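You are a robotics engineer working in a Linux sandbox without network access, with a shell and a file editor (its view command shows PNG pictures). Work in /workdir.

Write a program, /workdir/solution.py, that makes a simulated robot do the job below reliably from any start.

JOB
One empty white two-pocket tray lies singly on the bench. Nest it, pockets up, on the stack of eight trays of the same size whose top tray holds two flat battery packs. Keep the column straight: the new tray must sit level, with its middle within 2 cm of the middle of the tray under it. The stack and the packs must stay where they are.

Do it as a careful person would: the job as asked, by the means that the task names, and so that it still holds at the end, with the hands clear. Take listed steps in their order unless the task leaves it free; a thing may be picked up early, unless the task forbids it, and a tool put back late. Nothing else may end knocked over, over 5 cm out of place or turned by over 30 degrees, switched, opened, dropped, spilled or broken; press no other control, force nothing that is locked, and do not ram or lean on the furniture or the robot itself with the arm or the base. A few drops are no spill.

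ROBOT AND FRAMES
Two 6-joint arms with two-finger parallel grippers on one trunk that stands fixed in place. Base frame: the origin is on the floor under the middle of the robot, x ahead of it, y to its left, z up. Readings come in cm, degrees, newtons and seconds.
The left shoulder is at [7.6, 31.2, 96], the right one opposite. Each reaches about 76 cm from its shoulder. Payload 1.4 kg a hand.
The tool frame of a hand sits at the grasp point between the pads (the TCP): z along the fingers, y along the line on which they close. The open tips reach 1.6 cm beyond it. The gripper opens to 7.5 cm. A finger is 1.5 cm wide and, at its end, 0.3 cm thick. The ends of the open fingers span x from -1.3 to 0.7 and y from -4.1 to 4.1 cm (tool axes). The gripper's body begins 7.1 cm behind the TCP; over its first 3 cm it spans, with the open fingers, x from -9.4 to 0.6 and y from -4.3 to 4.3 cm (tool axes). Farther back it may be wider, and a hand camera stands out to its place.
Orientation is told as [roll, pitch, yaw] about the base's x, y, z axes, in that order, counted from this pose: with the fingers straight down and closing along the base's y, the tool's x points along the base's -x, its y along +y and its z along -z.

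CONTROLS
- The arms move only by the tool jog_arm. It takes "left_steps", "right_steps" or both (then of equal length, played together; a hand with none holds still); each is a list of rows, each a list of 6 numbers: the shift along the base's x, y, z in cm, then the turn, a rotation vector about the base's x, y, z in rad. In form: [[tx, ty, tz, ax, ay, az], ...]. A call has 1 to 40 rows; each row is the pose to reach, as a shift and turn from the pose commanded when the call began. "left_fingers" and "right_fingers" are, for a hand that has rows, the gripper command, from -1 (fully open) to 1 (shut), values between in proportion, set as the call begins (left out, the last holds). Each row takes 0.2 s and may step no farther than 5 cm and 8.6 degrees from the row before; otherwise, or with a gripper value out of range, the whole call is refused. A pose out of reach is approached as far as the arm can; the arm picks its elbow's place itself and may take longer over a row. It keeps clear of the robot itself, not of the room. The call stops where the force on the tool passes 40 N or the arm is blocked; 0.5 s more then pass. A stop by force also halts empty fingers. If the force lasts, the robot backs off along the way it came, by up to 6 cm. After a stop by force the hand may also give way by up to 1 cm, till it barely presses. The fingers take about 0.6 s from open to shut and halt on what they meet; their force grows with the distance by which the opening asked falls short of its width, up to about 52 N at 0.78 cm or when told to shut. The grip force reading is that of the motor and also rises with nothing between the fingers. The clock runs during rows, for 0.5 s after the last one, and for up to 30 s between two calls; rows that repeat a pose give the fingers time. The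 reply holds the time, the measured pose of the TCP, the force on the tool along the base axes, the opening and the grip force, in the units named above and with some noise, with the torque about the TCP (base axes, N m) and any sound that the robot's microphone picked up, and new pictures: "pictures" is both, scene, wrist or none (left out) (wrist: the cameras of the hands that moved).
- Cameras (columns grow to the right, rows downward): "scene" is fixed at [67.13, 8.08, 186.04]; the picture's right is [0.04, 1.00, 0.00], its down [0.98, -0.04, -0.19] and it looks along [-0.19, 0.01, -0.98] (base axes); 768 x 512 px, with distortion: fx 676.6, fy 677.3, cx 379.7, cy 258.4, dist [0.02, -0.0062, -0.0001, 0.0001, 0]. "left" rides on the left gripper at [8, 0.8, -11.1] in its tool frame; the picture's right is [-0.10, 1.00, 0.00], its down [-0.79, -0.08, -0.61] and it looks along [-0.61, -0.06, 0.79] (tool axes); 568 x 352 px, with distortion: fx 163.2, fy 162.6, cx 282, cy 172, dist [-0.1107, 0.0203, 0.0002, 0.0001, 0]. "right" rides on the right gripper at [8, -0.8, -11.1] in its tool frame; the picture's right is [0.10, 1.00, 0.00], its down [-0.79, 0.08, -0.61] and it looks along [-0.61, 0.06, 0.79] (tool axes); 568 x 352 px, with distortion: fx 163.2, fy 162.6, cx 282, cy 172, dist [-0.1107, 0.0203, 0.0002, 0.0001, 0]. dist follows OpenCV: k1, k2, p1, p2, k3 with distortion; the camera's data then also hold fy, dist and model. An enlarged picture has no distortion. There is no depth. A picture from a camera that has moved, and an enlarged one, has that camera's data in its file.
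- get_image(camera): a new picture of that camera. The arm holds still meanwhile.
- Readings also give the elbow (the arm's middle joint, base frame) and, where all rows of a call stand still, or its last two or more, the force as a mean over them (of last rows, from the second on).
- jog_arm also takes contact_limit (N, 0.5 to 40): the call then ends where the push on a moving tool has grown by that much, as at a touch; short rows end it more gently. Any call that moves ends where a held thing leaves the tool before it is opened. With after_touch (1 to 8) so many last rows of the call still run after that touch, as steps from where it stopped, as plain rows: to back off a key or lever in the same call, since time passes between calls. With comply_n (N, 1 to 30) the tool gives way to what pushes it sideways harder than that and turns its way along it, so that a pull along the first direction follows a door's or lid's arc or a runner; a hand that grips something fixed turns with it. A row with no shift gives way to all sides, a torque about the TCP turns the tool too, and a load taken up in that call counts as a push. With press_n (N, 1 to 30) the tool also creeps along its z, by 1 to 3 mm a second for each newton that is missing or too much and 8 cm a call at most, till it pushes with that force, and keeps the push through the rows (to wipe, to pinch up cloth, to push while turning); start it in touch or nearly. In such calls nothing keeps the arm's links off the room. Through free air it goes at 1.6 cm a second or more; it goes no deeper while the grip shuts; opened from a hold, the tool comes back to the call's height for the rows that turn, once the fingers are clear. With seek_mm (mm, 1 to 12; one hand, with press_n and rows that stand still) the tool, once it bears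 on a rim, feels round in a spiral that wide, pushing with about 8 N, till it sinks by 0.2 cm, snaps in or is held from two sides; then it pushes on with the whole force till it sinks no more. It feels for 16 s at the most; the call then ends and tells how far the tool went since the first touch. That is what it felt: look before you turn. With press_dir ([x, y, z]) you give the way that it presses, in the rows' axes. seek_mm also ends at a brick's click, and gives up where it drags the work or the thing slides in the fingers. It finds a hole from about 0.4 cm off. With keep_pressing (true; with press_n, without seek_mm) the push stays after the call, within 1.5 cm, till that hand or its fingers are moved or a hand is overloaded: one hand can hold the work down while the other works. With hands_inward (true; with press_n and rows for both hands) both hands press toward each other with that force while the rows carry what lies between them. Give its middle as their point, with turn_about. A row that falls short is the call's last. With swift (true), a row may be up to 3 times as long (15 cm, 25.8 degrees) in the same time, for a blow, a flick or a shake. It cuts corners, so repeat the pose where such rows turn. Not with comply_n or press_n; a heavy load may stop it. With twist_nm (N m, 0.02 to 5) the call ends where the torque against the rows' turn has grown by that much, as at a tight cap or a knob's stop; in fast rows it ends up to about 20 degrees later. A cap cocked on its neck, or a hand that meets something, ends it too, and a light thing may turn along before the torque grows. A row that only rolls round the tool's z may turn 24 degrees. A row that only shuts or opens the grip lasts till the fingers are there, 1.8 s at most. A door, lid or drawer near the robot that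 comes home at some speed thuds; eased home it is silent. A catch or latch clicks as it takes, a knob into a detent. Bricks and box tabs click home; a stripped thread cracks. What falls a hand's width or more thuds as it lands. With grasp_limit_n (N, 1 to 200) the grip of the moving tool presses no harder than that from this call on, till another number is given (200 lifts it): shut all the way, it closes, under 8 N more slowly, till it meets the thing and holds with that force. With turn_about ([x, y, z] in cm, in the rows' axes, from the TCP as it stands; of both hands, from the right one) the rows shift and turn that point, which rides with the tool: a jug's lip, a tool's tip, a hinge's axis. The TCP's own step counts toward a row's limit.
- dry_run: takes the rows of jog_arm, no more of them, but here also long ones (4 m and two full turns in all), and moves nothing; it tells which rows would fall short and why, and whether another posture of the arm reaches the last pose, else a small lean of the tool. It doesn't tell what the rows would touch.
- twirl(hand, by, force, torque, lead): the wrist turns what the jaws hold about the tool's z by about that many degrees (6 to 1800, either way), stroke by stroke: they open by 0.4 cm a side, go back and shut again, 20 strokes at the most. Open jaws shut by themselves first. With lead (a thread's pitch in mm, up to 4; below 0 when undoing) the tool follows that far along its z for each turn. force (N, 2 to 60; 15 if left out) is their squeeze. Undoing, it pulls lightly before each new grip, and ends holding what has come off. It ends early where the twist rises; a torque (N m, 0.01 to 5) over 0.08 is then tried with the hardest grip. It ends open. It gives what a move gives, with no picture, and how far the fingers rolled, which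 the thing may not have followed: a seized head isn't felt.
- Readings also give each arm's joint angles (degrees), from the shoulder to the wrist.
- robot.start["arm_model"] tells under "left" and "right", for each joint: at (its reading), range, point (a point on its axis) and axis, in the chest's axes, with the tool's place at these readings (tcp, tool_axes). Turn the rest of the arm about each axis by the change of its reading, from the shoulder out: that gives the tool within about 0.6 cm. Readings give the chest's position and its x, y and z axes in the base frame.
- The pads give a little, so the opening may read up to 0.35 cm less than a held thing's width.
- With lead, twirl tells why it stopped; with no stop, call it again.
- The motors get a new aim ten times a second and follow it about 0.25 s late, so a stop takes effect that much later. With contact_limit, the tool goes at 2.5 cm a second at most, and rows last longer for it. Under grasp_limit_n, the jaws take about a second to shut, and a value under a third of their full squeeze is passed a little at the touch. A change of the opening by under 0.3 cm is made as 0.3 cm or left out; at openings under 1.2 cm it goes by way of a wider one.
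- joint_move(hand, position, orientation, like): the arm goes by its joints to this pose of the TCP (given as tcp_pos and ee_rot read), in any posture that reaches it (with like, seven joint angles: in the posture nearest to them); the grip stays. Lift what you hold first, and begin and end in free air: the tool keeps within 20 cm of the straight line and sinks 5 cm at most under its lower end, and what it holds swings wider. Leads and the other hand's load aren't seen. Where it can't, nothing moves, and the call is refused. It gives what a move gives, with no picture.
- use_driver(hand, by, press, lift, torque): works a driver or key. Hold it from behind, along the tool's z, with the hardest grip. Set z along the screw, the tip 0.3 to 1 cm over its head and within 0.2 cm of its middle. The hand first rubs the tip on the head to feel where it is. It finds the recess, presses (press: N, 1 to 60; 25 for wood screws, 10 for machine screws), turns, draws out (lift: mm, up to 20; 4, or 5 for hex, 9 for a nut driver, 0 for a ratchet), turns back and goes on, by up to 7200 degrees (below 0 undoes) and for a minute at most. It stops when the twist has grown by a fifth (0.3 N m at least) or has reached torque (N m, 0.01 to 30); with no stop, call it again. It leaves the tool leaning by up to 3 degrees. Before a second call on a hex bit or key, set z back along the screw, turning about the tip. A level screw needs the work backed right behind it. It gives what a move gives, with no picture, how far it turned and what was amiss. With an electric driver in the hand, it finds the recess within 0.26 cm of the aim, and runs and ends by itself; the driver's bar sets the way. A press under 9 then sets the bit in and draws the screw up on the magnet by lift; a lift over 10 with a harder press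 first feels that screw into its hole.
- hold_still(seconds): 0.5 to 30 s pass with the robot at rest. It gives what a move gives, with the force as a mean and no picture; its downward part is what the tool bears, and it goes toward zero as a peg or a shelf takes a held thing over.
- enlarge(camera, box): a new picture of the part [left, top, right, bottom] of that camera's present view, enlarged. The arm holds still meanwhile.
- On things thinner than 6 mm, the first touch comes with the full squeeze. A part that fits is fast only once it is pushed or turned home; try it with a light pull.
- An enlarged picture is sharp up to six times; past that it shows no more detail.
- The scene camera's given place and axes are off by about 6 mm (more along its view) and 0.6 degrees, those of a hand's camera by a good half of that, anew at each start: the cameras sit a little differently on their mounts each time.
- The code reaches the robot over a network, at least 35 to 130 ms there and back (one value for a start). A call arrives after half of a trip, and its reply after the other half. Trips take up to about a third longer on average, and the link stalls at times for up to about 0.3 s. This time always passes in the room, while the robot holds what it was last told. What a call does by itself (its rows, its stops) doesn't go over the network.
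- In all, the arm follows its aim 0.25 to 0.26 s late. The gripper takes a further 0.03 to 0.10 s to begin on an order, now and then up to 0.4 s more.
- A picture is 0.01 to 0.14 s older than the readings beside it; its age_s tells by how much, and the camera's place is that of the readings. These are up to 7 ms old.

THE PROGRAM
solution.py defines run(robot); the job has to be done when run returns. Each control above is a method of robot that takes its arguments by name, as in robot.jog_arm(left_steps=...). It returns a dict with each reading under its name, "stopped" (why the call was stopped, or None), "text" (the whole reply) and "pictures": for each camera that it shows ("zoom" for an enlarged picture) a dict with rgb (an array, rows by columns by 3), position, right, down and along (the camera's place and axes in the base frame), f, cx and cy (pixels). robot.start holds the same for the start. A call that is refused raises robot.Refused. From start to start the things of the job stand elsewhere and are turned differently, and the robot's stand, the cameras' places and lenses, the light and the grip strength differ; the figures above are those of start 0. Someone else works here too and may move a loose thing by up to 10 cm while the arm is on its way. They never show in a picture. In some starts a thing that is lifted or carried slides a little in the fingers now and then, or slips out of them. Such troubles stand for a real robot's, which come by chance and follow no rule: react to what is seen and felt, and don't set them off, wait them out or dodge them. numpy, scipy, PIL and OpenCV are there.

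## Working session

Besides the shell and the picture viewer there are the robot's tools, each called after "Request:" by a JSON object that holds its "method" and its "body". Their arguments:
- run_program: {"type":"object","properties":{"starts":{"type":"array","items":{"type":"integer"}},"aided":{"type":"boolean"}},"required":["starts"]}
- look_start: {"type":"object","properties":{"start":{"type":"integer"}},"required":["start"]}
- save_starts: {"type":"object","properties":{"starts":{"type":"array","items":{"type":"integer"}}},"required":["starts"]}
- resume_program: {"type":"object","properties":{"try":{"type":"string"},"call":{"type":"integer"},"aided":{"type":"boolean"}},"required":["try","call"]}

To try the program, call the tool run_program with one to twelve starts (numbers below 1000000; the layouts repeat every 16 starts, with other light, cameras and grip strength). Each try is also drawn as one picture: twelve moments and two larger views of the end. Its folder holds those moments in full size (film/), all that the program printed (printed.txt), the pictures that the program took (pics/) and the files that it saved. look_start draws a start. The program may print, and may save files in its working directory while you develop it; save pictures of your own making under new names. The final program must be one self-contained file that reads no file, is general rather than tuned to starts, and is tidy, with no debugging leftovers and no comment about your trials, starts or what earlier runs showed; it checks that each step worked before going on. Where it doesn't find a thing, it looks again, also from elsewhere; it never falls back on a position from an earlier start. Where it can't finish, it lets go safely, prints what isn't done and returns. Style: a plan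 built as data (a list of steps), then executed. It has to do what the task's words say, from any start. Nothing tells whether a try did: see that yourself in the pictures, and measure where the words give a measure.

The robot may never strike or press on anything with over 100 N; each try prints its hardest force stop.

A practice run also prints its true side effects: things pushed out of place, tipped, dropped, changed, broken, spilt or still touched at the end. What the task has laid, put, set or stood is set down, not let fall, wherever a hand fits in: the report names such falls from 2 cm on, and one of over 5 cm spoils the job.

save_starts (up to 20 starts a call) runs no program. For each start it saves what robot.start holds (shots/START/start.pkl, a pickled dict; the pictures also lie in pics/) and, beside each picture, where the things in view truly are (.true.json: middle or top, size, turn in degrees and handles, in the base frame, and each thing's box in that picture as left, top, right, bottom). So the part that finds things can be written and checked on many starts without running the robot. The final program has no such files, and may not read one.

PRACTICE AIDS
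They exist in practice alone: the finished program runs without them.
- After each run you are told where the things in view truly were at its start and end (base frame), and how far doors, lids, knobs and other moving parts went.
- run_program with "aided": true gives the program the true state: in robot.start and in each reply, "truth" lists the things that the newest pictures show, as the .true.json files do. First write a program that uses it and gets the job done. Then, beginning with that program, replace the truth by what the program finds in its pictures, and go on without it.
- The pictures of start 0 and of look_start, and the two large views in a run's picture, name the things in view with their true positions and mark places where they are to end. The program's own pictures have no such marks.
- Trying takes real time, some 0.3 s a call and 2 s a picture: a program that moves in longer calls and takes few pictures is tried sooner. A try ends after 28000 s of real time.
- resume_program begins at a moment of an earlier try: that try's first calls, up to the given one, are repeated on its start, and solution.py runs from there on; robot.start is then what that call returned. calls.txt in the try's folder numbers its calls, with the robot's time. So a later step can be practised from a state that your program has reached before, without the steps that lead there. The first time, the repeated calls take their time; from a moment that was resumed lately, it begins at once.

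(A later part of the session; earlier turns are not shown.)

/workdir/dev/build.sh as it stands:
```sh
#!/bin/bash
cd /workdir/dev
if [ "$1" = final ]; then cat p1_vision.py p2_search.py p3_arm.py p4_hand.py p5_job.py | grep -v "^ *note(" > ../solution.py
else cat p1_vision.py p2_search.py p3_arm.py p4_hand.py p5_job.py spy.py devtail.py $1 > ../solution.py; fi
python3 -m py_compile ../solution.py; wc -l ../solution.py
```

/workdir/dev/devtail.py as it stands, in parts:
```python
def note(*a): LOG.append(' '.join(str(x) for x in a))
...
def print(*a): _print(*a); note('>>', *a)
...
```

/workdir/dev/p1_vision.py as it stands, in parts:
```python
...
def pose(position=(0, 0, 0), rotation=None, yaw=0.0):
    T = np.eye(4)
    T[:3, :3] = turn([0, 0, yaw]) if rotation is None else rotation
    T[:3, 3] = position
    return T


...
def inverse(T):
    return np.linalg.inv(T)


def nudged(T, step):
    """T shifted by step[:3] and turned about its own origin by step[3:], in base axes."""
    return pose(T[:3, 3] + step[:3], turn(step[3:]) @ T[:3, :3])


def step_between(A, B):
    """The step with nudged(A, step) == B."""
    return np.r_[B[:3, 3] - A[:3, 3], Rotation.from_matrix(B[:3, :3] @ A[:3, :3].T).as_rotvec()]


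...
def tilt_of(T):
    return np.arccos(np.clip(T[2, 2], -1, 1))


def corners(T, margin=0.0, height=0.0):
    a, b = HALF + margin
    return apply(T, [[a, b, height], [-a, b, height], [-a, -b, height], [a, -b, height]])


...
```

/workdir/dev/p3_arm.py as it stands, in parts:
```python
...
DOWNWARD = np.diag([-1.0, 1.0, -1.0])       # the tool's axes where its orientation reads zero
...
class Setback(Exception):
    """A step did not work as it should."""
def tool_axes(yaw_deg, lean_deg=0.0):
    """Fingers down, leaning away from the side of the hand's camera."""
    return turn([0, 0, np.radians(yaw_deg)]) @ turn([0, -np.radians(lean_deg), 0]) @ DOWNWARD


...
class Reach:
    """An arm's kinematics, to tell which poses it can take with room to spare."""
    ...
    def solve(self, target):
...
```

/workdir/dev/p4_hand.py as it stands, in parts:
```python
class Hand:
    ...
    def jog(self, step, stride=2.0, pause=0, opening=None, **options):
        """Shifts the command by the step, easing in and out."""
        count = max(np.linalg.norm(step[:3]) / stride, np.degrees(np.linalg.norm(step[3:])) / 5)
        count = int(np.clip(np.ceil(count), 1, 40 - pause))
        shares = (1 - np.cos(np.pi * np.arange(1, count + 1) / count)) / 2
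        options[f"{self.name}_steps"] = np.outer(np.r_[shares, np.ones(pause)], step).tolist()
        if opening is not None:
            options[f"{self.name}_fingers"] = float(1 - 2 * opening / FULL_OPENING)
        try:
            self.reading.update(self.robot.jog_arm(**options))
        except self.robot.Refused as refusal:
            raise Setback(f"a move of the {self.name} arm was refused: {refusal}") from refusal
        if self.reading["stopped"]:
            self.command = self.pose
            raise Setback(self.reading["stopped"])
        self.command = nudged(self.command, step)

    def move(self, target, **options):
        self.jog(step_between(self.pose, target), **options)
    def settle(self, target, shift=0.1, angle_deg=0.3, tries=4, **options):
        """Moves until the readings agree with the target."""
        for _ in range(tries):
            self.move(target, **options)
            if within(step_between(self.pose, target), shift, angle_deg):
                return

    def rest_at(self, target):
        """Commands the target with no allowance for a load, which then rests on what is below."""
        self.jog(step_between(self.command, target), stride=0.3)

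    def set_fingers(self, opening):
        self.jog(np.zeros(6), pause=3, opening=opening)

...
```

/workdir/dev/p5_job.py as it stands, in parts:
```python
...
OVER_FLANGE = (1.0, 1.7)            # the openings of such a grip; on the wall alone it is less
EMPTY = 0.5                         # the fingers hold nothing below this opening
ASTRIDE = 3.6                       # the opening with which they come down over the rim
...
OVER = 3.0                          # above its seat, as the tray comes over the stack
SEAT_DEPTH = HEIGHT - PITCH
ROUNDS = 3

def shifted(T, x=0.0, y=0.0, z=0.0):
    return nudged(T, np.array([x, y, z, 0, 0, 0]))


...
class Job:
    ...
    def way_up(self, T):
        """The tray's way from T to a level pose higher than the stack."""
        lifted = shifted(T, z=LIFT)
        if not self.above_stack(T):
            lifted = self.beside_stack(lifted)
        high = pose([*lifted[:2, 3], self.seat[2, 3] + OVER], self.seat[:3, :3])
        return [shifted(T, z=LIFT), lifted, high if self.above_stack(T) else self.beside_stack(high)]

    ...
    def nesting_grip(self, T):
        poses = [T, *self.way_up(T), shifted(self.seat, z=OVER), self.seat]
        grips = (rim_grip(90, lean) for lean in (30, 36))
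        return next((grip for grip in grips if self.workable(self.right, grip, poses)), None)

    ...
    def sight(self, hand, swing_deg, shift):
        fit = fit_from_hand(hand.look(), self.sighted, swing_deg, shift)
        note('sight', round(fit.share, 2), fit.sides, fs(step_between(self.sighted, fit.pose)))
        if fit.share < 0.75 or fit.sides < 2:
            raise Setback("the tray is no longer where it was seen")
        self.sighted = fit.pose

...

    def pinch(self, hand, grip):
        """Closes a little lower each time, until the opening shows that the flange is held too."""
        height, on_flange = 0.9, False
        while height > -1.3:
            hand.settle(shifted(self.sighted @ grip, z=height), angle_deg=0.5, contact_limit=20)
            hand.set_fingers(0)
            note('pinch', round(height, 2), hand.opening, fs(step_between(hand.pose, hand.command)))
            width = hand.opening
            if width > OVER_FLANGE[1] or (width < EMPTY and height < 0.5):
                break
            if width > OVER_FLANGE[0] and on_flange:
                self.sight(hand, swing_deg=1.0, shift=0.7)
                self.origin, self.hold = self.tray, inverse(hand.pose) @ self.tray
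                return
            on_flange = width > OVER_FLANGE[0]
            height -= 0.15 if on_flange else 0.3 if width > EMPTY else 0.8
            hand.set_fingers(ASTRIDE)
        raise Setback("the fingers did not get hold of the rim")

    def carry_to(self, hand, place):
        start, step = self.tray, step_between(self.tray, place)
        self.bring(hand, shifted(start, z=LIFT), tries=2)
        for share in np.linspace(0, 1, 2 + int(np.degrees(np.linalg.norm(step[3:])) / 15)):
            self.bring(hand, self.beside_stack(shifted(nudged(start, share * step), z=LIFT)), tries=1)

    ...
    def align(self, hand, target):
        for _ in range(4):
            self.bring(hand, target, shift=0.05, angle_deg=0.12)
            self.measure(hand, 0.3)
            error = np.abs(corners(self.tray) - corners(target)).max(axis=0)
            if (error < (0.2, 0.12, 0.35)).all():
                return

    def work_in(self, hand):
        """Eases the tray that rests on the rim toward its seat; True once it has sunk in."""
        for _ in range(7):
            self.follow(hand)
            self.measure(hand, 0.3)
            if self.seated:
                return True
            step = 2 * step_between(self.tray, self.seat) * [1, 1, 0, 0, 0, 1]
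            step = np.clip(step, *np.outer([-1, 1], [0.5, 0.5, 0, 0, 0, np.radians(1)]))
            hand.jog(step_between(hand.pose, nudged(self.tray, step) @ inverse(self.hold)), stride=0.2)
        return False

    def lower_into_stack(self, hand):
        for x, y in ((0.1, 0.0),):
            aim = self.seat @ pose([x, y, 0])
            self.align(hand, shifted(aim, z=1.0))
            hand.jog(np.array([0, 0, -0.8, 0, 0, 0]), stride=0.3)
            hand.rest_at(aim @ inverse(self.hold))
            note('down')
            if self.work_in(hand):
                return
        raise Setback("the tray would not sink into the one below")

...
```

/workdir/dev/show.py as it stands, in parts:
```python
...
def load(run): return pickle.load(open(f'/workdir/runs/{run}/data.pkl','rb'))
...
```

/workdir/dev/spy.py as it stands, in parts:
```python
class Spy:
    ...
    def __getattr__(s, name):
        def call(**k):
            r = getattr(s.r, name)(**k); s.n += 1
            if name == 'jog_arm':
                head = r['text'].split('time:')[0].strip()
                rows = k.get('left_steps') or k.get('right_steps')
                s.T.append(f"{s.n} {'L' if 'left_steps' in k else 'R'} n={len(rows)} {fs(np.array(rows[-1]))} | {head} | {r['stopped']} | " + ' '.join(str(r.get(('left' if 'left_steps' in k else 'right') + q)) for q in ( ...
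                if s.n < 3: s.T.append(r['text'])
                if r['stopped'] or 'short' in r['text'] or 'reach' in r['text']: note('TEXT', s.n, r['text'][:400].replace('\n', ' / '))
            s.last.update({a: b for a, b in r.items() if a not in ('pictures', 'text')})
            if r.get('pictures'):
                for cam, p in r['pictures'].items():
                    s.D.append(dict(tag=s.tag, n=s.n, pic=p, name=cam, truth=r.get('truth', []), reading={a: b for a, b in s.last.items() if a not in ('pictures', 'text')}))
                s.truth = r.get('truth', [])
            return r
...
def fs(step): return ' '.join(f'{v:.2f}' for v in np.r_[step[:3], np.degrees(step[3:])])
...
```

```bash
cd /workdir && cut -c1-260 runs/014_start11/notes.txt | head -70; head -30 runs/014_start11/texts.txt | cut -c1-260
```

```text
stack 46 5 64.43 -18.90 84.25 0.46 0.10 -2.30 [0.11 0.16]
bench 1.0 5 57.26 20.37 75.01 0.16 0.13 -0.54 [0. 0.]
truth [57.9, 20.5, 76.8] 0 [76.0, 77.7]
sight 1.0 4 0.61 -1.46 1.20 -2.58 -2.15 -0.04
sight 1.0 3 -0.21 0.04 -0.10 -0.08 0.34 0.03
pinch 0.9 0.0 -0.03 -0.00 -0.20 0.19 0.33 0.09
pinch 0.1 0.84 -0.15 -0.02 -0.25 0.37 0.33 -0.16
pinch -0.2 0.84 0.17 -0.02 -0.22 0.06 0.02 -0.10
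pinch -0.5 1.12 -0.11 0.10 -0.26 0.41 0.18 -0.05
pinch -0.65 1.12 0.77 -0.41 -0.39 -0.95 -1.55 -0.52
sight 1.0 2 0.31 -0.43 1.03 -0.33 -3.21 -0.91
stack 46 5 64.43 -18.90 84.25 0.45 0.10 -2.30 [0.11 0.16]
bench 1.0 5 59.52 10.80 75.03 0.24 0.11 -2.24 [0. 0.]
truth [60.2, 11.0, 76.8] -2 [76.0, 77.7]
sight 1.0 3 0.03 0.48 -1.29 1.89 4.20 3.26
sight 0.91 2 0.65 -0.23 0.15 0.25 -0.15 -0.76
pinch 0.9 0.82 0.05 -0.11 -0.05 0.07 0.05 -0.06
pinch 0.6 1.12 0.23 0.08 0.51 0.24 -0.67 -0.00
pinch 0.45 0.84 0.20 0.09 0.27 0.35 -0.68 0.30
pinch 0.15 1.12 -0.41 -0.43 -1.05 -0.98 1.20 0.15
pinch 0.0 1.12 0.45 -1.16 -2.19 -1.97 -0.24 -0.52
sight 1.0 2 1.39 -0.53 1.08 0.14 -3.81 -0.69
TEXT 97 time: 114.0 / left_tcp_pos: [24.96, 44.82, 98.74] / left_ee_rot: [1.0, -0.4, -0.4] / left_ft_force: [-1.9, -2.1, -1.5] / left_torque: [0.04, -0.01, -0.03] / left_gripper_width: 3.62 / left_grasp_force: 0.1 / left_joint angles: [-31.9, 0.2, 0.0, 102.7, 
TEXT 98 time: 114.8 / left_tcp_pos: [24.96, 44.82, 98.74] / left_ee_rot: [1.0, -0.4, -0.4] / left_ft_force: [-2.1, -2.0, -2.2] / left_torque: [0.02, -0.05, -0.05] / left_gripper_width: 3.62 / left_grasp_force: 0.1 / left_joint angles: [-31.9, 0.2, 0.0, 102.7, 
  m 40 0.11 chg 1.81 -1.15 0.44 -0.20 -3.67 -1.53 | rel -4.16 28.83 3.35 0.53 -4.94 -1.48 | [62.0, 10.2, 91.0] -3 [88.5, 93.4] 1.12
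TEXT 100 time: 116.0 / left_tcp_pos: [24.96, 44.82, 98.74] / left_ee_rot: [1.0, -0.4, -0.4] / left_ft_force: [-1.8, -1.3, -1.9] / left_torque: [0.03, -0.06, -0.06] / left_gripper_width: 3.62 / left_grasp_force: 0.1 / left_joint angles: [-31.9, 0.2, 0.0, 102.7,
  m 38 0.11 chg -1.02 0.36 -0.02 -2.20 0.86 2.48 | rel -1.04 0.42 2.78 -2.16 1.18 2.48 | [64.4, -18.2, 90.2] 1 [88.5, 91.9] 1.12
  m 38 0.11 chg -0.01 0.02 0.08 0.20 -0.18 0.10 | rel -0.13 0.01 0.61 0.06 0.56 0.12 | [65.3, -18.6, 88.0] -2 [86.9, 89.1] 1.12
  m 38 0.11 chg 0.00 -0.03 -0.02 -0.00 0.04 -0.03 | rel 0.02 -0.06 0.83 0.05 0.35 -0.18 | [65.4, -18.7, 88.2] -2 [87.2, 89.2] 1.12
down
  m 38 0.1 chg -0.04 0.37 0.61 -1.92 -0.51 0.87 | rel 0.24 -0.14 2.08 -0.12 -7.89 -0.34 | [65.5, -18.8, 89.5] -2 [86.3, 92.7] 1.12
  m 39 0.1 chg 0.05 -0.09 0.05 -0.14 0.05 -0.16 | rel 0.22 -0.12 2.34 -0.12 -8.71 -0.36 | [65.5, -18.8, 89.8] -2 [86.3, 93.2] 1.12
  m 39 0.1 chg 0.00 -0.03 -0.02 -0.03 0.13 -0.11 | rel 0.22 -0.11 2.39 -0.13 -8.82 -0.34 | [65.4, -18.8, 89.8] -2 [86.3, 93.3] 1.12
  m 39 0.1 chg -0.01 -0.11 -0.00 -0.19 0.12 -0.37 | rel 0.11 0.00 2.61 -0.13 -9.57 0.03 | [65.3, -18.6, 90.0] -2 [86.3, 93.7] 1.12
  m 39 0.1 chg 0.02 -0.05 0.00 -0.06 0.05 -0.10 | rel 0.09 0.01 2.73 -0.15 -10.00 0.08 | [65.3, -18.6, 90.1] -2 [86.3, 93.9] 1.12
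  m 39 0.09 chg 0.02 -0.10 0.02 -0.11 0.00 -0.12 | rel 0.07 0.01 2.79 -0.14 -10.23 0.08 | [65.3, -18.6, 90.2] -2 [86.3, 94.1] 1.12
  m 39 0.1 chg -0.00 0.02 0.02 -0.02 -0.00 0.04 | rel 0.04 0.03 2.88 -0.12 -10.47 0.14 | [65.2, -18.6, 90.3] -2 [86.3, 94.2] 1.12
>> Could not lower it into the stack: the tray would not sink into the one below.
stack 46 5 64.70 -18.44 85.87 1.12 -0.62 -0.05 [0. 0.]
at stack 1.0 5 0.25 0.48 0.31 0.68 -0.75 2.28 [0. 0.]
truth [65.7, -18.2, 87.6] 0 [86.4, 88.8]
sight 1.0 3 0.07 2.15 -0.88 2.78 1.11 -0.51
sight 1.0 3 0.38 -0.18 -0.07 0.10 0.52 -0.28
pinch 0.9 0.84 0.32 0.47 2.02 -0.95 6.69 1.65
pinch 0.6 1.12 0.18 0.45 1.89 -0.78 6.91 1.63
pinch 0.45 1.12 0.50 0.13 1.38 -1.89 6.02 1.52
sight 1.0 2 0.30 -1.72 0.65 -0.13 -1.77 -0.78
  m 38 0.11 chg -0.33 -0.99 0.63 -0.94 -3.35 -3.07 | rel 0.27 -0.28 4.36 -0.26 -4.37 -2.95 | [65.6, -18.9, 91.8] -5 [89.7, 93.9] 1.12
  m 38 0.11 chg -0.02 0.37 -0.24 -0.35 0.10 0.57 | rel -0.07 0.29 2.46 -0.46 0.31 0.45 | [65.3, -18.4, 89.9] -1 [88.8, 90.9] 1.12
  m 38 0.11 chg -0.02 0.02 0.07 0.08 -0.03 0.02 | rel 0.09 -0.10 0.65 0.02 0.11 -0.04 | [65.5, -18.8, 88.0] -2 [87.1, 89.0] 1.12
  m 38 0.11 chg -0.01 -0.04 -0.05 -0.11 0.04 0.06 | rel 0.03 -0.16 0.87 0.01 0.14 -0.18 | [65.4, -18.8, 88.2] -2 [87.3, 89.2] 1.12
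  m 38 0.11 chg 0.02 -0.05 0.07 0.04 -0.15 -0.15 | rel 0.11 -0.17 0.96 0.06 -0.09 -0.29 | [65.5, -18.8, 88.3] -2 [87.4, 89.2] 1.12
  m 38 0.11 chg 0.06 -0.15 0.06 0.10 -0.02 -0.13 | rel 0.26 0.12 1.54 0.45 -0.43 0.16 | [65.7, -18.6, 88.9] -2 [87.8, 89.9] 1.12
down
  m 38 0.1 chg -0.09 0.22 0.45 -1.63 -0.19 0.20 | rel 0.18 -0.25 2.18 0.18 -7.94 -0.79 | [65.4, -18.9, 89.6] -3 [86.3, 92.9] 1.12
  m 38 0.1 chg 0.04 -0.09 0.05 -0.14 0.02 -0.14 | rel 0.19 -0.24 2.33 0.17 -8.33 -0.82 | [65.4, -18.9, 89.7] -3 [86.3, 93.1] 1.12
  m 38 0.1 chg 0.05 -0.15 0.05 -0.11 0.01 -0.22 | rel 0.19 -0.20 2.46 0.20 -8.72 -0.73 | [65.4, -18.9, 89.8] -3 [86.3, 93.3] 1.12
  m 39 0.1 chg 0.01 -0.03 0.00 -0.10 0.07 -0.09 | rel 0.21 0.02 2.59 0.20 -9.21 -0.02 | [65.4, -18.6, 90.0] -2 [86.3, 93.6] 1.12
  m 39 0.1 chg -0.02 0.07 0.02 -0.01 0.09 0.06 | rel 0.19 0.21 2.87 0.31 -10.00 0.49 | [65.4, -18.5, 90.2] -1 [86.3, 94.1] 1.12
  m 39 0.09 chg 0.02 0.03 0.07 -0.22 -0.09 0.12 | rel 0.12 0.19 3.27 0.34 -11.37 0.48 | [65.3, -18.5, 90.6] -1 [86.3, 95.0] 1.12
  m 40 0.09 chg 0.01 -0.01 0.05 -0.09 -0.11 0.01 | rel 0.09 0.17 3.43 0.33 -12.05 0.49 | [65.3, -18.5, 90.8] -1 [86.3, 95.3] 1.12
>> Could not lower it into the stack: the tray would not sink into the one below.
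stack 24 4 65.70 -41.90 87.72 1.91 -0.01 2.08 [0. 0.]
at stack 1.0 5 0.02 -0.10 0.18 -0.02 -0.78 -0.22 [0. 0.]
truth [65.4, -18.8, 87.4] -2 [86.4, 88.5]
>> Not done: the tray is not nested on the stack.
1 R n=11 -3.84 -29.73 3.34 -0.40 -0.40 -0.30 |  | None | [21.89, -37.97, 101.74] [-0.5, 0.1, -0.3] [-1.4, 2.7, -2.5] 7.5
time: 2.8
left_tcp_pos: [25.99, 46.4, 102.25]
left_ee_rot: [0.7, -0.1, 0.0]
left_ft_force: [0.1, 0.0, 0.3]
left_torque: [0.02, 0.01, 0.01]
left_gripper_width: 7.5
left_grasp_force: 0.0
left_joint angles: [-33.7, 4.9, 0.0, 89.8, 84.8, 90.5, -33.6]
left_elbow: [9.5, 32.41, 122.3]
right_tcp_pos: [21.89, -37.97, 101.74]
right_ee_rot: [-0.5, 0.1, -0.3]
right_ft_force: [-1.4, 2.7, -2.5]
right_torque: [-0.08, 0.0, -0.03]
right_gripper_width: 7.5
right_grasp_force: 0.0
right_joint angles: [-21.1, -11.3, 0.0, 106.2, 85.0, 90.5, -20.8]
right_elbow: [3.0, -28.9, 121.9]
right joints allow a turn about the tool's z of: [130.0, -70.0]
chest position: [0.01, -0.0, 96.0]
chest axes: [[1.0, 0.0, 0.0], [0.0, 1.0, 0.0], [0.0, 0.0, 1.0]]
2 L n=2 -0.99 -1.40 -4.25 -0.70 0.10 -0.00 |  | None | [25.02, 45.21, 97.94] [-0.1, 0.4, -0.1] [3.1, 2.2, 2.1] 7.5
time: 3.8
left_tcp_pos: [25.02, 45.21, 97.94]
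left_ee_rot: [-0.1, 0.4, -0.1]
left_ft_force: [3.1, 2.2, 2.1]
left_torque: [-0.01, 0.03, 0.0]
left_gripper_width: 7.5
left_grasp_force: 0.1
left_joint angles: [-32.9, 1.9, 0.0, 102.9, 75.6, 90.2, -33.0]
```

```bash
cd /workdir && awk '$1>=84 && $1<=125 && ($2=="R"||$2=="L")' runs/014_start11/texts.txt | cut -c1-230; grep "^TEXT" runs/014_start11/notes.txt | cut -c380-
```

```text
84 R n=1 -0.08 -0.09 -0.20 -0.19 0.34 -0.09 |  | None | [44.16, 10.95, 78.16] [4.4, -32.1, 88.0] [-0.5, -0.8, 2.0] 3.62
85 R n=4 0.00 0.00 0.00 0.00 0.00 0.00 |  | None | [44.27, 11.01, 78.2] [4.3, -32.4, 88.0] [-0.7, -0.4, 1.1] 1.12
86 R n=4 0.00 0.00 0.00 0.00 0.00 0.00 |  | None | [43.55, 11.0, 78.24] [6.3, -32.1, 87.2] [-1.6, -0.8, 3.3] 3.6
87 R n=1 0.52 -0.11 -0.40 -0.15 -1.27 -0.20 |  | None | [43.62, 10.99, 78.23] [6.1, -32.1, 87.3] [0.5, 1.3, 4.4] 3.6
88 R n=1 0.45 -0.10 -0.39 -0.15 -1.10 -0.19 |  | None | [43.66, 10.97, 78.14] [5.8, -32.1, 87.4] [-8.0, -6.1, 6.7] 3.58
89 R n=1 0.41 -0.08 -0.30 -0.13 -0.85 -0.13 |  | None | [43.76, 11.01, 78.13] [5.6, -32.2, 87.5] [-8.1, -3.9, 5.1] 3.58
90 R n=1 0.31 -0.12 -0.29 -0.23 -0.68 -0.13 |  | None | [44.91, 11.17, 77.94] [2.0, -32.2, 89.2] [-8.4, -4.5, 5.1] 3.6
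91 R n=4 0.00 0.00 0.00 0.00 0.00 0.00 |  | None | [45.1, 11.33, 77.97] [1.4, -32.8, 89.5] [-5.7, -3.1, 5.0] 1.12
93 R n=2 0.00 0.00 2.00 -0.00 0.00 0.00 |  | None | [45.15, 11.26, 78.09] [1.5, -32.7, 89.4] [-4.3, -1.9, -0.2] 1.12
94 R n=2 -0.05 0.07 1.88 0.10 -0.09 0.05 |  | None | [44.68, 10.55, 78.57] [3.4, -30.7, 88.2] [-6.9, -4.6, -0.6] 1.12
95 R n=2 0.42 0.87 1.40 2.07 -1.74 0.25 |  | None | [44.92, 10.76, 79.42] [2.4, -31.4, 88.7] [2.5, 1.5, -2.1] 1.12
96 R n=1 0.18 0.66 0.55 1.39 -0.87 0.27 |  | None | [45.3, 11.26, 80.2] [0.5, -33.1, 89.8] [9.1, 6.5, -1.4] 1.12
97 R n=8 -0.19 0.16 11.20 0.15 0.85 0.13 |  | None | [45.29, 11.77, 91.02] [-0.4, -33.9, 90.3] [-4.0, -2.6, -1.1] 1.12
98 R n=1 -0.18 -0.35 0.38 -0.65 1.60 0.13 |  | None | [45.16, 11.68, 91.22] [0.0, -33.8, 90.2] [-2.1, -1.1, 0.2] 1.12
100 R n=2 0.20 0.68 0.81 -0.33 4.95 1.52 |  | None | [45.09, 11.61, 91.31] [0.4, -33.8, 90.0] [-3.2, -2.1, -0.3] 1.12
101 R n=20 3.26 -29.29 0.72 -0.33 4.62 1.50 |  | None | [48.2, -17.76, 91.85] [7.0, -33.4, 87.6] [-5.4, 0.9, -0.9] 1.12
102 R n=1 0.15 0.08 0.18 -0.02 -0.89 0.25 |  | None | [48.38, -17.61, 91.94] [6.4, -33.5, 88.2] [-5.9, -0.8, -2.4] 1.12
104 R n=2 1.09 0.09 -2.07 2.11 -1.25 -2.49 |  | None | [49.6, -17.61, 90.31] [3.8, -35.7, 87.7] [-0.1, 0.7, 0.4] 1.12
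105 R n=1 -0.13 0.09 -0.44 0.01 0.98 -0.50 |  | None | [49.53, -17.55, 90.03] [4.7, -35.7, 86.7] [-2.0, -0.5, 0.0] 1.12
106 R n=1 -0.06 0.03 -0.16 -0.02 0.25 -0.02 |  | None | [49.52, -17.55, 89.94] [4.6, -35.7, 86.7] [-0.1, -0.7, 0.6] 1.12
107 R n=1 -0.05 0.03 -0.07 -0.02 0.33 0.04 |  | None | [49.29, -17.53, 89.59] [5.9, -35.5, 86.0] [-4.6, -0.2, -1.9] 1.12
109 R n=1 0.20 0.03 0.24 -0.08 -0.56 -0.12 |  | None | [49.33, -17.51, 89.61] [6.0, -35.5, 85.5] [-3.1, -0.5, -1.9] 1.12
110 R n=1 0.16 0.01 0.22 -0.09 -0.64 0.32 |  | None | [49.63, -17.46, 89.73] [5.0, -35.7, 86.3] [3.4, 0.3, -0.3] 1.12
111 R n=1 -0.14 -0.04 0.10 -0.23 0.18 0.10 |  | None | [49.49, -17.44, 89.69] [5.4, -35.5, 86.1] [-1.5, 0.9, -0.4] 1.12
112 R n=1 0.00 -0.06 0.14 -0.06 -0.15 0.07 |  | None | [49.43, -17.5, 89.76] [5.6, -35.5, 85.9] [-4.8, -0.1, -2.5] 1.12
114 R n=3 0.00 0.00 -0.80 0.00 0.00 0.00 |  | None | [49.67, -17.47, 89.68] [4.8, -35.6, 86.4] [1.7, 0.1, 0.5] 1.12
115 R n=12 -0.94 -0.69 -3.19 0.49 -4.23 -2.07 |  | None | [49.41, -17.7, 88.39] [-3.9, -37.1, 90.3] [2.6, 0.1, 8.8] 1.12
117 R n=3 -0.49 0.12 0.00 0.00 -0.00 0.80 |  | None | [49.33, -17.63, 88.37] [-5.0, -37.2, 91.1] [3.6, 0.0, 8.3] 1.12
119 R n=3 -0.47 0.06 -0.00 0.00 0.00 0.85 |  | None | [49.32, -17.62, 88.37] [-5.3, -37.2, 91.4] [4.5, 0.2, 7.1] 1.12
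121 R n=3 -0.45 0.05 0.00 0.00 -0.00 0.82 |  | None | [49.21, -17.6, 88.36] [-6.4, -37.3, 92.8] [3.9, 0.7, 7.1] 1.12
123 R n=2 -0.24 0.02 0.00 0.00 0.00 0.08 |  | None | [49.16, -17.58, 88.35] [-7.0, -37.3, 93.3] [4.3, 1.1, 6.6] 1.12
125 R n=1 -0.18 0.04 0.00 0.00 -0.00 -0.00 |  | None | [49.12, -17.51, 88.33] [-7.3, -37.4, 93.6] [4.9, 0.4, 6.2] 1.12
.9, 90.3] / right_ft_force: [-4.0, -2.6, -1.1] / righ
8, 90.2] / right_ft_force: [-2.1, -1.1, 0.2] / right_
.8, 90.0] / right_ft_force: [-3.2, -2.1, -0.3] / right
```

```bash
cd /workdir/dev && cp ../solution.py /tmp/keep.py && cat > ../solution.py <<'E'
import numpy as np
def run(robot):
    step = np.array([-0.19, 0.16, 11.20, *np.radians([0.15, 0.85, 0.13])])
    sh = (1 - np.cos(np.pi * np.arange(1, 9) / 8)) / 2
    rows = np.outer(sh, step).tolist()
    print(robot.dry_run(right_steps=rows)['text'])
    r = robot.jog_arm(right_steps=rows)
    print(r['text']); print(list(r))
    for k in range(3):
        r = robot.jog_arm(right_steps=[[0, 0.5, 0, 0, 0, 0]])
        print([l for l in r['text'].split('\n') if l.startswith('right_tcp') or 'short' in l or 'reach' in l], {k: v for k, v in r.items() if 'reach' in k or 'short' in k})
    for k in range(4):
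        r = robot.jog_arm(right_steps=[[0, -0.5, 0, 0, 0, 0]])
        print([l for l in r['text'].split('\n') if l.startswith('right_tcp') or 'short' in l or 'reach' in l])
E
```

```text
(no output)
```

Request:
{"method": "resume_program", "body": {"try": "014_start11", "call": 96, "aided": true}}

```text
start 11: the program ran to its end; ended at 120 s after 9 calls; force stops 0; side effects: side tray is still touched; picture: runs/015_start11/film.png
truly, at the start (base frame, cm): side tray middle [57.9, 20.5, 76.8], turned -90.0 degrees; left tray middle [65.4, -18.7, 85.9], turned -92.0 degrees; plain battery pack middle [54.6, -17.1, 85.7], turned -92.0 degrees; laid tape strip middle [58.4, -22.5, 86.0], turned -92.0 degrees; lead of pack b one zero two middle [60.7, -24.8, 85.6], turned to -0.8 degrees (shut 0.0, open 90.0); battery tray middle [65.4, -18.7, 84.6], turned -92.0 degrees; battery tray middle [65.3, -18.7, 83.3], turned -92.0 degrees; battery tray middle [65.4, -18.7, 82.0], turned -92.0 degrees; battery tray middle [65.3, -18.7, 80.7], turned -92.0 degrees
truly, at the end (base frame, cm): side tray middle [60.6, 9.6, 89.5], turned -93.0 degrees; left tray middle [65.4, -18.7, 85.9], turned -92.0 degrees; plain battery pack middle [54.6, -17.1, 85.7], turned -92.0 degrees; laid tape strip middle [58.4, -22.5, 86.0], turned -92.0 degrees; battery tray middle [65.4, -18.7, 84.6], turned -92.0 degrees; battery tray middle [65.3, -18.7, 83.3], turned -92.0 degrees; battery tray middle [65.4, -18.7, 82.0], turned -92.0 degrees; battery tray middle [65.3, -18.7, 80.7], turned -92.0 degrees; battery tray middle [65.2, -18.7, 79.4], turned -91.0 degrees; battery tray middle [65.2, -18.7, 78.1], turned -92.0 degrees; battery tray middle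 [65.2, -18.7, 76.8], turned -92.0 degrees; lead of pack b one zero two middle [60.7, -24.8, 85.6], turned to -0.8 degrees (shut 0.0, open 90.0); plain battery pack middle [71.0, -19.3, 85.7], turned -92.0 degrees
truly, parts that move: lead of pack b one zero two turns from 0 (shut) to 90 (open) degrees: -0.8 at the start, -0.8 to -0.8 on the way, -0.8 at the end
m can't take that pose from this posture; short by 1.3 cm and 0.0 degrees; no clear posture reaches the last pose from here; it does with the tool turned by [0.0, -12.0, -9.0] degrees about the base axes)
time: 114.2
left_tcp_pos: [24.96, 44.81, 98.74]
left_ee_rot: [1.0, -0.4, -0.4]
left_ft_force: [-3.1, -3.0, -2.2]
left_torque: [0.04, -0.02, -0.04]
left_gripper_width: 3.62
left_grasp_force: 0.1
left_joint angles: [-31.9, 0.2, 0.0, 102.7, 76.3, 90.6, -32.4]
left_elbow: [7.8, 31.11, 122.4]
right_tcp_pos: [45.32, 11.85, 90.98]
right_ee_rot: [-0.1, -34.1, 90.2]
right_ft_force: [-3.9, -3.9, -0.8]
right_torque: [0.06, 0.09, -0.02]
right_gripper_width: 1.12
right_grasp_force: 60.1
right_joint angles: [42.6, 67.1, 0.0, 19.0, 69.3, 65.6, -42.2]
right_elbow: [25.4, -12.2, 106.31]
right hand out of reach, approached as far as the arm can: row 7 (row 7: the arm can't take that pose from this posture; short by 1.1 cm and 0.0 degrees)
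right joints allow a turn about the tool's z of: [0.0, -70.0]
chest position: [0.01, -0.0, 96.0]
chest axes: [[1.0, 0.0, 0.0], [0.0, 1.0, 0.0], [0.0, 0.0, 1.0]]
['stopped', 'text', 'time', 'left_tcp_pos', 'left_ee_rot', 'left_ft_force', 'left_torque', 'left_gripper_width', 'left_grasp_force', 'left_joint angles', 'left_elbow', 'right_tcp_pos', 'right_ee_rot', 'right_ft_force', 'right_torque', 'right_gripper_width', 'right_grasp_force', 'right_joint angles', 'right_elbow', 'right hand out of reach, approached as far as the arm can', "right joints allow a turn about the tool's z of", 'chest position', 'chest axes', 'truth', 'pictures']
['right_tcp_pos: [45.53, 11.75, 90.81]'] {}
['right_tcp_pos: [45.33, 11.99, 90.88]', "right hand out of reach, approached as far as the arm can: row 1 (row 1: the arm can't take that pose from this posture; short by 0.7 cm and 0.0 degrees)"] {'right hand out of reach, approached as far as the arm can': "row 1 (row 1: the arm can't take that pose from this posture; short by 0.7 cm and 0.0 degrees)"}
['right_tcp_pos: [45.2, 12.1, 90.92]', "right hand out of reach, approached as far as the arm can: row 1 (row 1: the arm can't take that pose from this posture; short by 0.4 cm and 0.0 degrees)"] {'right hand out of reach, approached as far as the arm can': "row 1 (row 1: the arm can't take that pose from this posture; short by 0.4 cm and 0.0 degrees)"}
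['right_tcp_pos: [44.95, 11.39, 89.31]']
['right_tcp_pos: [45.04, 11.02, 89.64]']
['right_tcp_pos: [45.03, 10.53, 89.63]']
['right_tcp_pos: [44.86, 10.12, 89.68]']
```

```bash
cd /workdir/dev && cp /tmp/keep.py ../solution.py && cat p1_vision.py p2_search.py p3_arm.py p4_hand.py p5_job.py > /tmp/sol.py && cat > /tmp/r1.py <<'E'
import sys; sys.path.insert(0,'/tmp')
from sol import *
import pickle, json
st=pickle.load(open('/workdir/shots/11/start.pkl','rb'))
print(st['arm_model']['right']['range'], st['arm_model']['right']['at'])
chest = pose(st["chest position"], np.transpose(st["chest axes"]))
R=Reach(st['arm_model']['right'],chest)
R.low-=R.SPARE; R.high+=R.SPARE
def ang(T):
    a=R.solve(T); return None if a is None else np.degrees(a).round(0)
print(ang(pose([45.32, 11.85, 90.98], Rotation.from_euler('xyz',[-0.1,-34.1,90.2],degrees=True).as_matrix()@DOWNWARD)))
for lean in (24,30,36,42):
  for x in (44.6,42.6,40.6,38.6):
    print(lean,x,[ang(pose([x,11,z],tool_axes(88,lean))) for z in (77.8,91.5)])
for lean in (24,30,36,42):
    print(lean,[ang(pose([x,y,z],tool_axes(88,lean))) for x,y,z in ((49.1,-18,88.5),(34,-18,88.5),(34,-23,92))])
E
python3 /tmp/r1.py; python3 - <<'E'
import json,glob
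for s in range(16):
    t=json.load(open(f'/workdir/shots/{s}/pics/000_scene.true.json')) if glob.glob(f'/workdir/shots/{s}/pics/000_scene.true.json') else None
    if t is None: print(glob.glob(f'/workdir/shots/{s}/*'), glob.glob(f'/workdir/shots/{s}/pics/*')); break
    t=t if isinstance(t,list) else t.get('things',t)
    print(s,[(x['name'],x['centre'],x['yaw']) for x in t if x['name'] in('side tray','left tray')])
E
```

```text
[[-148.0, 173.0], [-88.0, 118.0], [0.0, 0.0], [2.0, 175.0], [-88.0, 88.0], [2.0, 178.0], [-118.0, 118.0]] [41.61, 11.76, 0.0, 90.13, 78.17, 89.46, 41.36]
[ 43.  66.  21.  68.  66. -42.]
24 44.6 [array([ 45.,  71.,  40.,  52.,  74., -41.]), None]
24 42.6 [array([ 46.,  65.,  51.,  45.,  74., -39.]), None]
24 40.6 [array([ 48.,  60.,  60.,  41.,  75., -38.]), array([ 48.,  59.,  32.,  71.,  75., -38.])]
24 38.6 [array([ 50.,  57.,  67.,  37.,  75., -36.]), array([ 50.,  52.,  45.,  64.,  75., -36.])]
30 44.6 [array([ 44.,  64.,  54.,  39.,  69., -40.]), None]
30 42.6 [array([ 45.,  60.,  63.,  35.,  70., -39.]), array([ 45.,  56.,  39.,  62.,  70., -39.])]
30 40.6 [array([ 47.,  56.,  70.,  31.,  71., -37.]), array([ 47.,  49.,  50.,  57.,  71., -37.])]
30 38.6 [array([ 48.,  53.,  76.,  27.,  71., -36.]), array([ 48.,  45.,  59.,  53.,  71., -36.])]
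36 44.6 [array([ 42.,  60.,  65.,  29.,  65., -40.]), array([ 42.,  54.,  44.,  55.,  65., -40.])]
36 42.6 [array([ 44.,  56.,  72.,  25.,  66., -38.]), array([ 44.,  48.,  54.,  50.,  66., -38.])]
36 40.6 [array([ 45.,  53.,  78.,  21.,  67., -37.]), array([ 45.,  44.,  63.,  46.,  67., -37.])]
36 38.6 [array([ 47.,  50.,  84.,  17.,  67., -35.]), array([ 47.,  40.,  69.,  42.,  67., -35.])]
42 44.6 [array([ 41.,  57.,  73.,  19.,  61., -39.]), array([ 41.,  48.,  57.,  43.,  61., -39.])]
42 42.6 [array([ 42.,  53.,  80.,  15.,  61., -37.]), array([ 42.,  43.,  65.,  39.,  61., -37.])]
42 40.6 [array([ 44.,  50.,  86.,  11.,  62., -36.]), array([ 44.,  39.,  72.,  35.,  62., -36.])]
42 38.6 [array([ 46.,  48.,  91.,   7.,  63., -34.]), array([ 46.,  36.,  78.,  32.,  63., -34.])]
24 [array([ 12.,  38.,  75.,  61.,  67., -75.]), array([ 18.,   6., 120.,  45.,  67., -68.]), array([  9.,   2., 115.,  58.,  66., -78.])]
30 [array([ 10.,  37.,  77.,  59.,  61., -76.]), array([ 15.,   5., 122.,  44.,  61., -70.]), array([  5.,   2., 116.,  57.,  60., -82.])]
36 [array([  8.,  36.,  79.,  57.,  55., -78.]), array([ 12.,   5., 124.,  42.,  55., -73.]), array([  2.,   3., 117.,  58.,  54., -86.])]
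42 [array([  6.,  36.,  81.,  56.,  48., -80.]), array([  9.,   5., 125.,  41.,  49., -76.]), array([ -2.,   4., 118.,  58.,  48., -90.])]
0 [('side tray', [60.7, 27.2, 76.8], -90.0), ('left tray', [55.4, -18.7, 85.9], -92.0)]
1 [('side tray', [66.0, 25.6, 76.8], -90.0), ('left tray', [60.4, -18.7, 85.9], -92.0)]
2 [('side tray', [52.0, 21.0, 76.8], -90.0), ('left tray', [50.4, -23.7, 85.9], -92.0)]
3 [('side tray', [48.4, 18.3, 76.8], -90.0), ('left tray', [55.4, -18.7, 85.9], -92.0)]
4 [('side tray', [48.4, 33.9, 76.8], -90.0), ('left tray', [55.4, -18.7, 85.9], -92.0)]
5 [('side tray', [44.7, 19.7, 76.8], -90.0), ('left tray', [50.4, -18.7, 85.9], -92.0)]
6 [('side tray', [58.2, 24.6, 76.8], -90.0), ('left tray', [50.4, -18.7, 85.9], -92.0)]
7 [('side tray', [55.1, 18.2, 76.8], -90.0), ('left tray', [55.4, -18.7, 85.9], -92.0)]
8 [('side tray', [63.4, 19.3, 76.8], -90.0), ('left tray', [60.4, -18.7, 85.9], -92.0)]
9 [('side tray', [53.5, 15.6, 76.8], -90.0), ('left tray', [60.4, -23.7, 85.9], -92.0)]
10 [('side tray', [50.6, 17.8, 76.8], -90.0), ('left tray', [55.4, -18.7, 85.9], -92.0)]
11 [('side tray', [57.9, 20.5, 76.8], -90.0), ('left tray', [65.4, -18.7, 85.9], -92.0)]
12 [('side tray', [46.0, 29.3, 76.8], -90.0), ('left tray', [50.4, -18.7, 85.9], -92.0)]
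13 [('side tray', [57.2, 24.8, 76.8], -90.0), ('left tray', [55.4, -18.7, 85.9], -92.0)]
14 [('side tray', [50.3, 22.1, 76.8], -90.0), ('left tray', [55.4, -18.7, 85.9], -92.0)]
15 [('side tray', [68.5, 27.7, 76.8], -90.0), ('left tray', [60.4, -18.7, 85.9], -92.0)]
```

```bash
cd /workdir/dev && python3 - <<'E'
s=open('p4_hand.py').read()
s=s.replace("""        try:
            self.reading.update(self.robot.jog_arm(**options))
""","""        lead = step_between(self.pose, self.command)
        try:
            self.reading.update(self.robot.jog_arm(**options))
""").replace("""        self.command = nudged(self.command, step)

""","""        fell_short = "out of reach" in self.reading["text"]
        self.command = nudged(self.pose, lead) if fell_short else nudged(self.command, step)

""").replace('''    def rest_at(self, target):
        """Commands the target with no allowance for a load, which then rests on what is below."""
        self.jog(step_between(self.command, target), stride=0.3)
''','''    def sink(self, depth):
        """Goes straight down by the depth, or until it bears lightly on something."""
        goal = self.pose[2, 3] - depth
        for _ in range(3):
            if self.pose[2, 3] > goal + 0.05:
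                self.jog(np.array([0, 0, goal - self.pose[2, 3], 0, 0, 0]), stride=0.3)

    def rest_at(self, target):
        """Commands the target with no allowance for a load, which then rests on what is below."""
        self.jog(step_between(self.command, target), stride=0.3)
''')
open('p4_hand.py','w').write(s)
s=open('p5_job.py').read()
a=s.index("    def pinch(self"); b=s.index("    def carry_to(self")
s=s[:a]+'''    def pinch(self, hand, grip):
        """Closes a little lower each time, until the opening shows that the flange is held too."""
        height, on_flange = 0.9, False
        hand.settle(shifted(self.sighted @ grip, z=height), angle_deg=0.5, contact_limit=20)
        while height > -1.6:
            hand.set_fingers(0)
            note('pinch', round(height, 2), hand.opening, 'off', fs(step_between(self.sighted @ grip, hand.pose)), 'lead', fs(step_between(hand.pose, hand.command)))
            width = hand.opening
            if width > OVER_FLANGE[1] or (width < EMPTY and height < 0):
                break
            if width > OVER_FLANGE[0] and on_flange:
                self.sight(hand, swing_deg=1.0, shift=0.7)
                self.origin, self.hold = self.tray, inverse(hand.pose) @ self.tray
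                return
            on_flange = width > OVER_FLANGE[0]
            depth = 0.2 if on_flange else 0.3 if width > EMPTY else 0.8
            hand.set_fingers(ASTRIDE)
            hand.sink(depth)
            height -= depth
        raise Setback("the fingers did not get hold of the rim")

'''+s[b:]
s=s.replace("""        poses = [T, *self.way_up(T), shifted(self.seat, z=OVER), self.seat]
""","""        poses = [T, *self.way_up(T), shifted(self.seat, z=OVER), self.seat]
        poses += [shifted(T, x=1, y=1.5, z=0.5) for T in poses]     # room for corrections
""")
s=s.replace("""            error = np.abs(corners(self.tray) - corners(target)).max(axis=0)
            if (error < (0.2, 0.12, 0.35)).all():
                return
""","""            error = np.abs(corners(self.tray) - corners(target)).max(axis=0)
            if (error < (0.2, 0.15, 0.4)).all() or self.seated:
                return
""")
s=s.replace("""            if self.seated:
                return True
            step = 2 *""","""            if self.seated or tilt_of(inverse(self.seat) @ self.tray) > np.radians(2):
                break
            step = 2 *""").replace("""stride=0.2)
        return False
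""","""stride=0.2)
        return self.seated
""")
s=s.replace("for x, y in ((0.1, 0.0),):","for x, y in ((0.1, 0.0), (0.2, 0.1), (0.0, -0.1), (0.2, -0.15), (-0.1, 0.15)):")
s=s.replace("""            hand.jog(np.array([0, 0, -0.8, 0, 0, 0]), stride=0.3)
""","""            if self.seated:
                return
            note('lead', fs(step_between(hand.pose, hand.command)))
            hand.jog(np.array([0, 0, -0.8, 0, 0, 0]), stride=0.3)
""").replace("ROUNDS = 3","ROUNDS = 6")
open('p5_job.py','w').write(s)
s=open('spy.py').read()
s=s.replace("""if r['stopped'] or 'short' in r['text'] or 'reach' in r['text']: note('TEXT', s.n, r['text'][:400].replace('\\n', ' / '))""","""if r['stopped'] or 'short' in r['text'] or 'reach' in r['text'] or 'sound' in r['text']: note('TEXT', s.n, r['stopped'], [l for l in r['text'].split('\\n') if 'short' in l or 'reach' in l or 'sound' in l])""")
open('spy.py','w').write(s)
E
grep -n TEXT spy.py; ./build.sh
```

```text
15:                if r['stopped'] or 'short' in r['text'] or 'reach' in r['text'] or 'sound' in r['text']: note('TEXT', s.n, r['stopped'], [l for l in r['text'].split('\n') if 'short' in l or 'reach' in l or 'sound' in l])
944 ../solution.py
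```

Request:
{"method": "run_program", "body": {"starts": [11,1,3,7], "aided": true}}

```text
start 11: the program ran to its end; ended at 299 s after 262 calls; force stops 0; side effects: none; picture: runs/016_start11/film.png
truly, at the start (base frame, cm): side tray middle [57.9, 20.5, 76.8], turned -90.0 degrees; left tray middle [65.4, -18.7, 85.9], turned -92.0 degrees; plain battery pack middle [54.6, -17.1, 85.7], turned -92.0 degrees; laid tape strip middle [58.4, -22.5, 86.0], turned -92.0 degrees; lead of pack b one zero two middle [60.7, -24.8, 85.6], turned to -0.8 degrees (shut 0.0, open 90.0); battery tray middle [65.4, -18.7, 84.6], turned -92.0 degrees; battery tray middle [65.3, -18.7, 83.3], turned -92.0 degrees; battery tray middle [65.4, -18.7, 82.0], turned -92.0 degrees; battery tray middle [65.3, -18.7, 80.7], turned -92.0 degrees
truly, at the end (base frame, cm): side tray middle [65.0, -18.8, 87.3], turned -92.0 degrees; left tray middle [65.1, -18.7, 85.9], turned -92.0 degrees; laid tape strip middle [58.1, -22.5, 86.0], turned -92.0 degrees
truly, parts that move: lead of pack b one zero two turns from 0 (shut) to 90 (open) degrees: -0.8 at the start, -1 to -0.8 on the way, -1 at the end; lead of pack b one zero one turns from 0 (shut) to 90 (open) degrees: -0.8 at the start, -1 to -0.8 on the way, -1 at the end
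Could not reach for the tray: the tray is no longer where it was seen.
Could not pinch its rim: the tray is no longer where it was seen.
Could not pinch its rim: the tray is no longer where it was seen.
The tray is nested on the stack.

start 1: the program ran to its end; ended at 195 s after 174 calls; force stops 0; side effects: none; picture: runs/016_start1/film.png
truly, at the start (base frame, cm): side tray middle [66.0, 25.6, 76.8], turned -90.0 degrees; left tray middle [60.4, -18.7, 85.9], turned -92.0 degrees; plain battery pack middle [49.6, -17.2, 85.7], turned -92.0 degrees; laid tape strip middle [53.4, -22.5, 86.0], turned -92.0 degrees; lead of pack b one zero two middle [55.7, -24.8, 85.6], turned to -0.8 degrees (shut 0.0, open 90.0); battery tray middle [60.4, -18.7, 84.6], turned -92.0 degrees; battery tray middle [60.3, -18.7, 83.3], turned -92.0 degrees; battery tray middle [60.4, -18.7, 82.0], turned -92.0 degrees; battery tray middle [60.3, -18.7, 80.7], turned -92.0 degrees; battery tray middle [60.2, -18.7, 79.4], turned -91.0 degrees; battery tray middle [60.1, -18.7, 78.1], turned -92.0 degrees; battery tray middle [60.2, -18.7, 76.8], turned -92.0 degrees; plain battery pack middle [66.0, -19.3, 85.7], turned -92.0 degrees; laid tape strip middle [69.8, -24.6, 86.0], turned -92.0 degrees
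truly, at the end (base frame, cm): side tray middle [60.2, -18.8, 87.3], turned -92.0 degrees; left tray middle [60.4, -18.7, 85.9], turned -92.0 degrees
truly, parts that move: lead of pack b one zero two turns from 0 (shut) to 90 (open) degrees: -0.8 at the start, -0.8 to -0.8 on the way, -0.8 at the end; lead of pack b one zero one turns from 0 (shut) to 90 (open) degrees: -0.8 at the start, -0.8 to -0.8 on the way, -0.8 at the end
Could not reach for the tray: the tray is no longer where it was seen.
The tray is nested on the stack.

start 3: the program ran to its end; ended at 87 s after 90 calls; force stops 0; side effects: none; picture: runs/016_start3/film.png
truly, at the start (base frame, cm): side tray middle [48.4, 18.3, 76.8], turned -90.0 degrees; left tray middle [55.4, -18.7, 85.9], turned -92.0 degrees; plain battery pack middle [44.6, -17.2, 85.7], turned -92.0 degrees; laid tape strip middle [48.4, -22.5, 86.0], turned -92.0 degrees; lead of pack b one zero two middle [50.7, -24.8, 85.6], turned to -0.8 degrees (shut 0.0, open 90.0); battery tray middle [55.4, -18.7, 84.6], turned -92.0 degrees; battery tray middle [55.3, -18.7, 83.3], turned -92.0 degrees; battery tray middle [55.4, -18.7, 82.0], turned -92.0 degrees; battery tray middle [55.3, -18.7, 80.7], turned -92.0 degrees; battery tray middle [55.2, -18.7, 79.4], turned -91.0 degrees; battery tray middle [55.1, -18.7, 78.1], turned -92.0 degrees; plain battery pack middle [61.0, -19.3, 85.7], turned -92.0 degrees; battery tray middle [55.2, -18.7, 76.8], turned -92.0 degrees
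truly, at the end (base frame, cm): side tray middle [55.3, -18.8, 87.3], turned -92.0 degrees; left tray middle [55.2, -18.7, 85.9], turned -92.0 degrees; laid tape strip middle [48.2, -22.5, 86.0], turned -92.0 degrees; plain battery pack middle [44.4, -17.2, 85.7], turned -92.0 degrees; battery tray middle [55.3, -18.7, 84.6], turned -92.0 degrees; battery tray middle [55.3, -18.7, 83.3], turned -92.0 degrees; battery tray middle [55.3, -18.7, 82.0], turned -92.0 degrees; large tray middle [57.9, -48.1, 79.5], turned -88.0 degrees; battery tray middle [55.2, -18.7, 80.7], turned -92.0 degrees; large battery tray middle [57.8, -48.0, 78.1], turned -87.0 degrees; battery tray middle [55.2, -18.7, 79.4], turned -91.0 degrees
truly, parts that move: lead of pack b one zero two turns from 0 (shut) to 90 (open) degrees: -0.8 at the start, -1 to -0.8 on the way, -1 at the end; lead of pack b one zero one turns from 0 (shut) to 90 (open) degrees: -0.8 at the start, -1 to -0.8 on the way, -1 at the end
The tray is nested on the stack.

start 7: the program ran to its end; ended at 299 s after 259 calls; force stops 0; side effects: none; picture: runs/016_start7/film.png
truly, at the start (base frame, cm): side tray middle [55.1, 18.2, 76.8], turned -90.0 degrees; left tray middle [55.4, -18.7, 85.9], turned -92.0 degrees; plain battery pack middle [44.6, -17.2, 85.7], turned -92.0 degrees; laid tape strip middle [48.4, -22.5, 86.0], turned -92.0 degrees; lead of pack b one zero two middle [50.7, -24.8, 85.6], turned to -0.8 degrees (shut 0.0, open 90.0); battery tray middle [55.4, -18.7, 84.6], turned -92.0 degrees; battery tray middle [55.3, -18.7, 83.3], turned -92.0 degrees; battery tray middle [55.4, -18.7, 82.0], turned -92.0 degrees; battery tray middle [55.3, -18.7,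 80.7], turned -92.0 degrees; battery tray middle [55.2, -18.7, 79.4], turned -91.0 degrees; battery tray middle [55.1, -18.7, 78.1], turned -92.0 degrees; battery tray middle [55.2, -18.7, 76.8], turned -92.0 degrees; plain battery pack middle [61.0, -19.3, 85.7], turned -92.0 degrees; laid tape strip middle [64.8, -24.6, 86.0], turned -92.0 degrees; lead of pack b one zero one middle [67.0, -26.9, 85.6], turned to -0.8 degrees (shut 0.0, open 90.0)
truly, at the end (base frame, cm): side tray middle [55.2, -18.7, 87.3], turned -92.0 degrees; left tray middle [55.4, -18.7, 85.9], turned -92.0 degrees; laid tape strip middle [48.4, -22.5, 86.0], turned -92.0 degrees; plain battery pack middle [44.6, -17.2, 85.7], turned -92.0 degrees; battery tray middle [55.4, -18.7, 84.6], turned -92.0 degrees; battery tray middle [55.3, -18.7, 83.3], turned -92.0 degrees; battery tray middle [55.4, -18.7, 82.0], turned -92.0 degrees; large tray middle [57.9, -48.1, 79.5], turned -88.0 degrees; battery tray middle [55.3, -18.7, 80.7], turned -92.0 degrees; large battery tray middle [57.8, -48.0, 78.1], turned -87.0 degrees; battery tray middle [55.2, -18.7, 79.4], turned -91.0 degrees
truly, parts that move: lead of pack b one zero two turns from 0 (shut) to 90 (open) degrees: -0.8 at the start, -0.8 to -0.8 on the way, -0.8 at the end; lead of pack b one zero one turns from 0 (shut) to 90 (open) degrees: -0.8 at the start, -0.8 to -0.8 on the way, -0.8 at the end
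Could not reach for the tray: the tray is no longer where it was seen.
Could not carry the tray into the right hand's reach: stopped in row 4 (left hand): the held thing left the tool; the commanded pose is now the measured one.
Could not lift the tray: stopped in row 4 (right hand): the held thing left the tool; the commanded pose is now the measured one.
The tray is nested on the stack.
```

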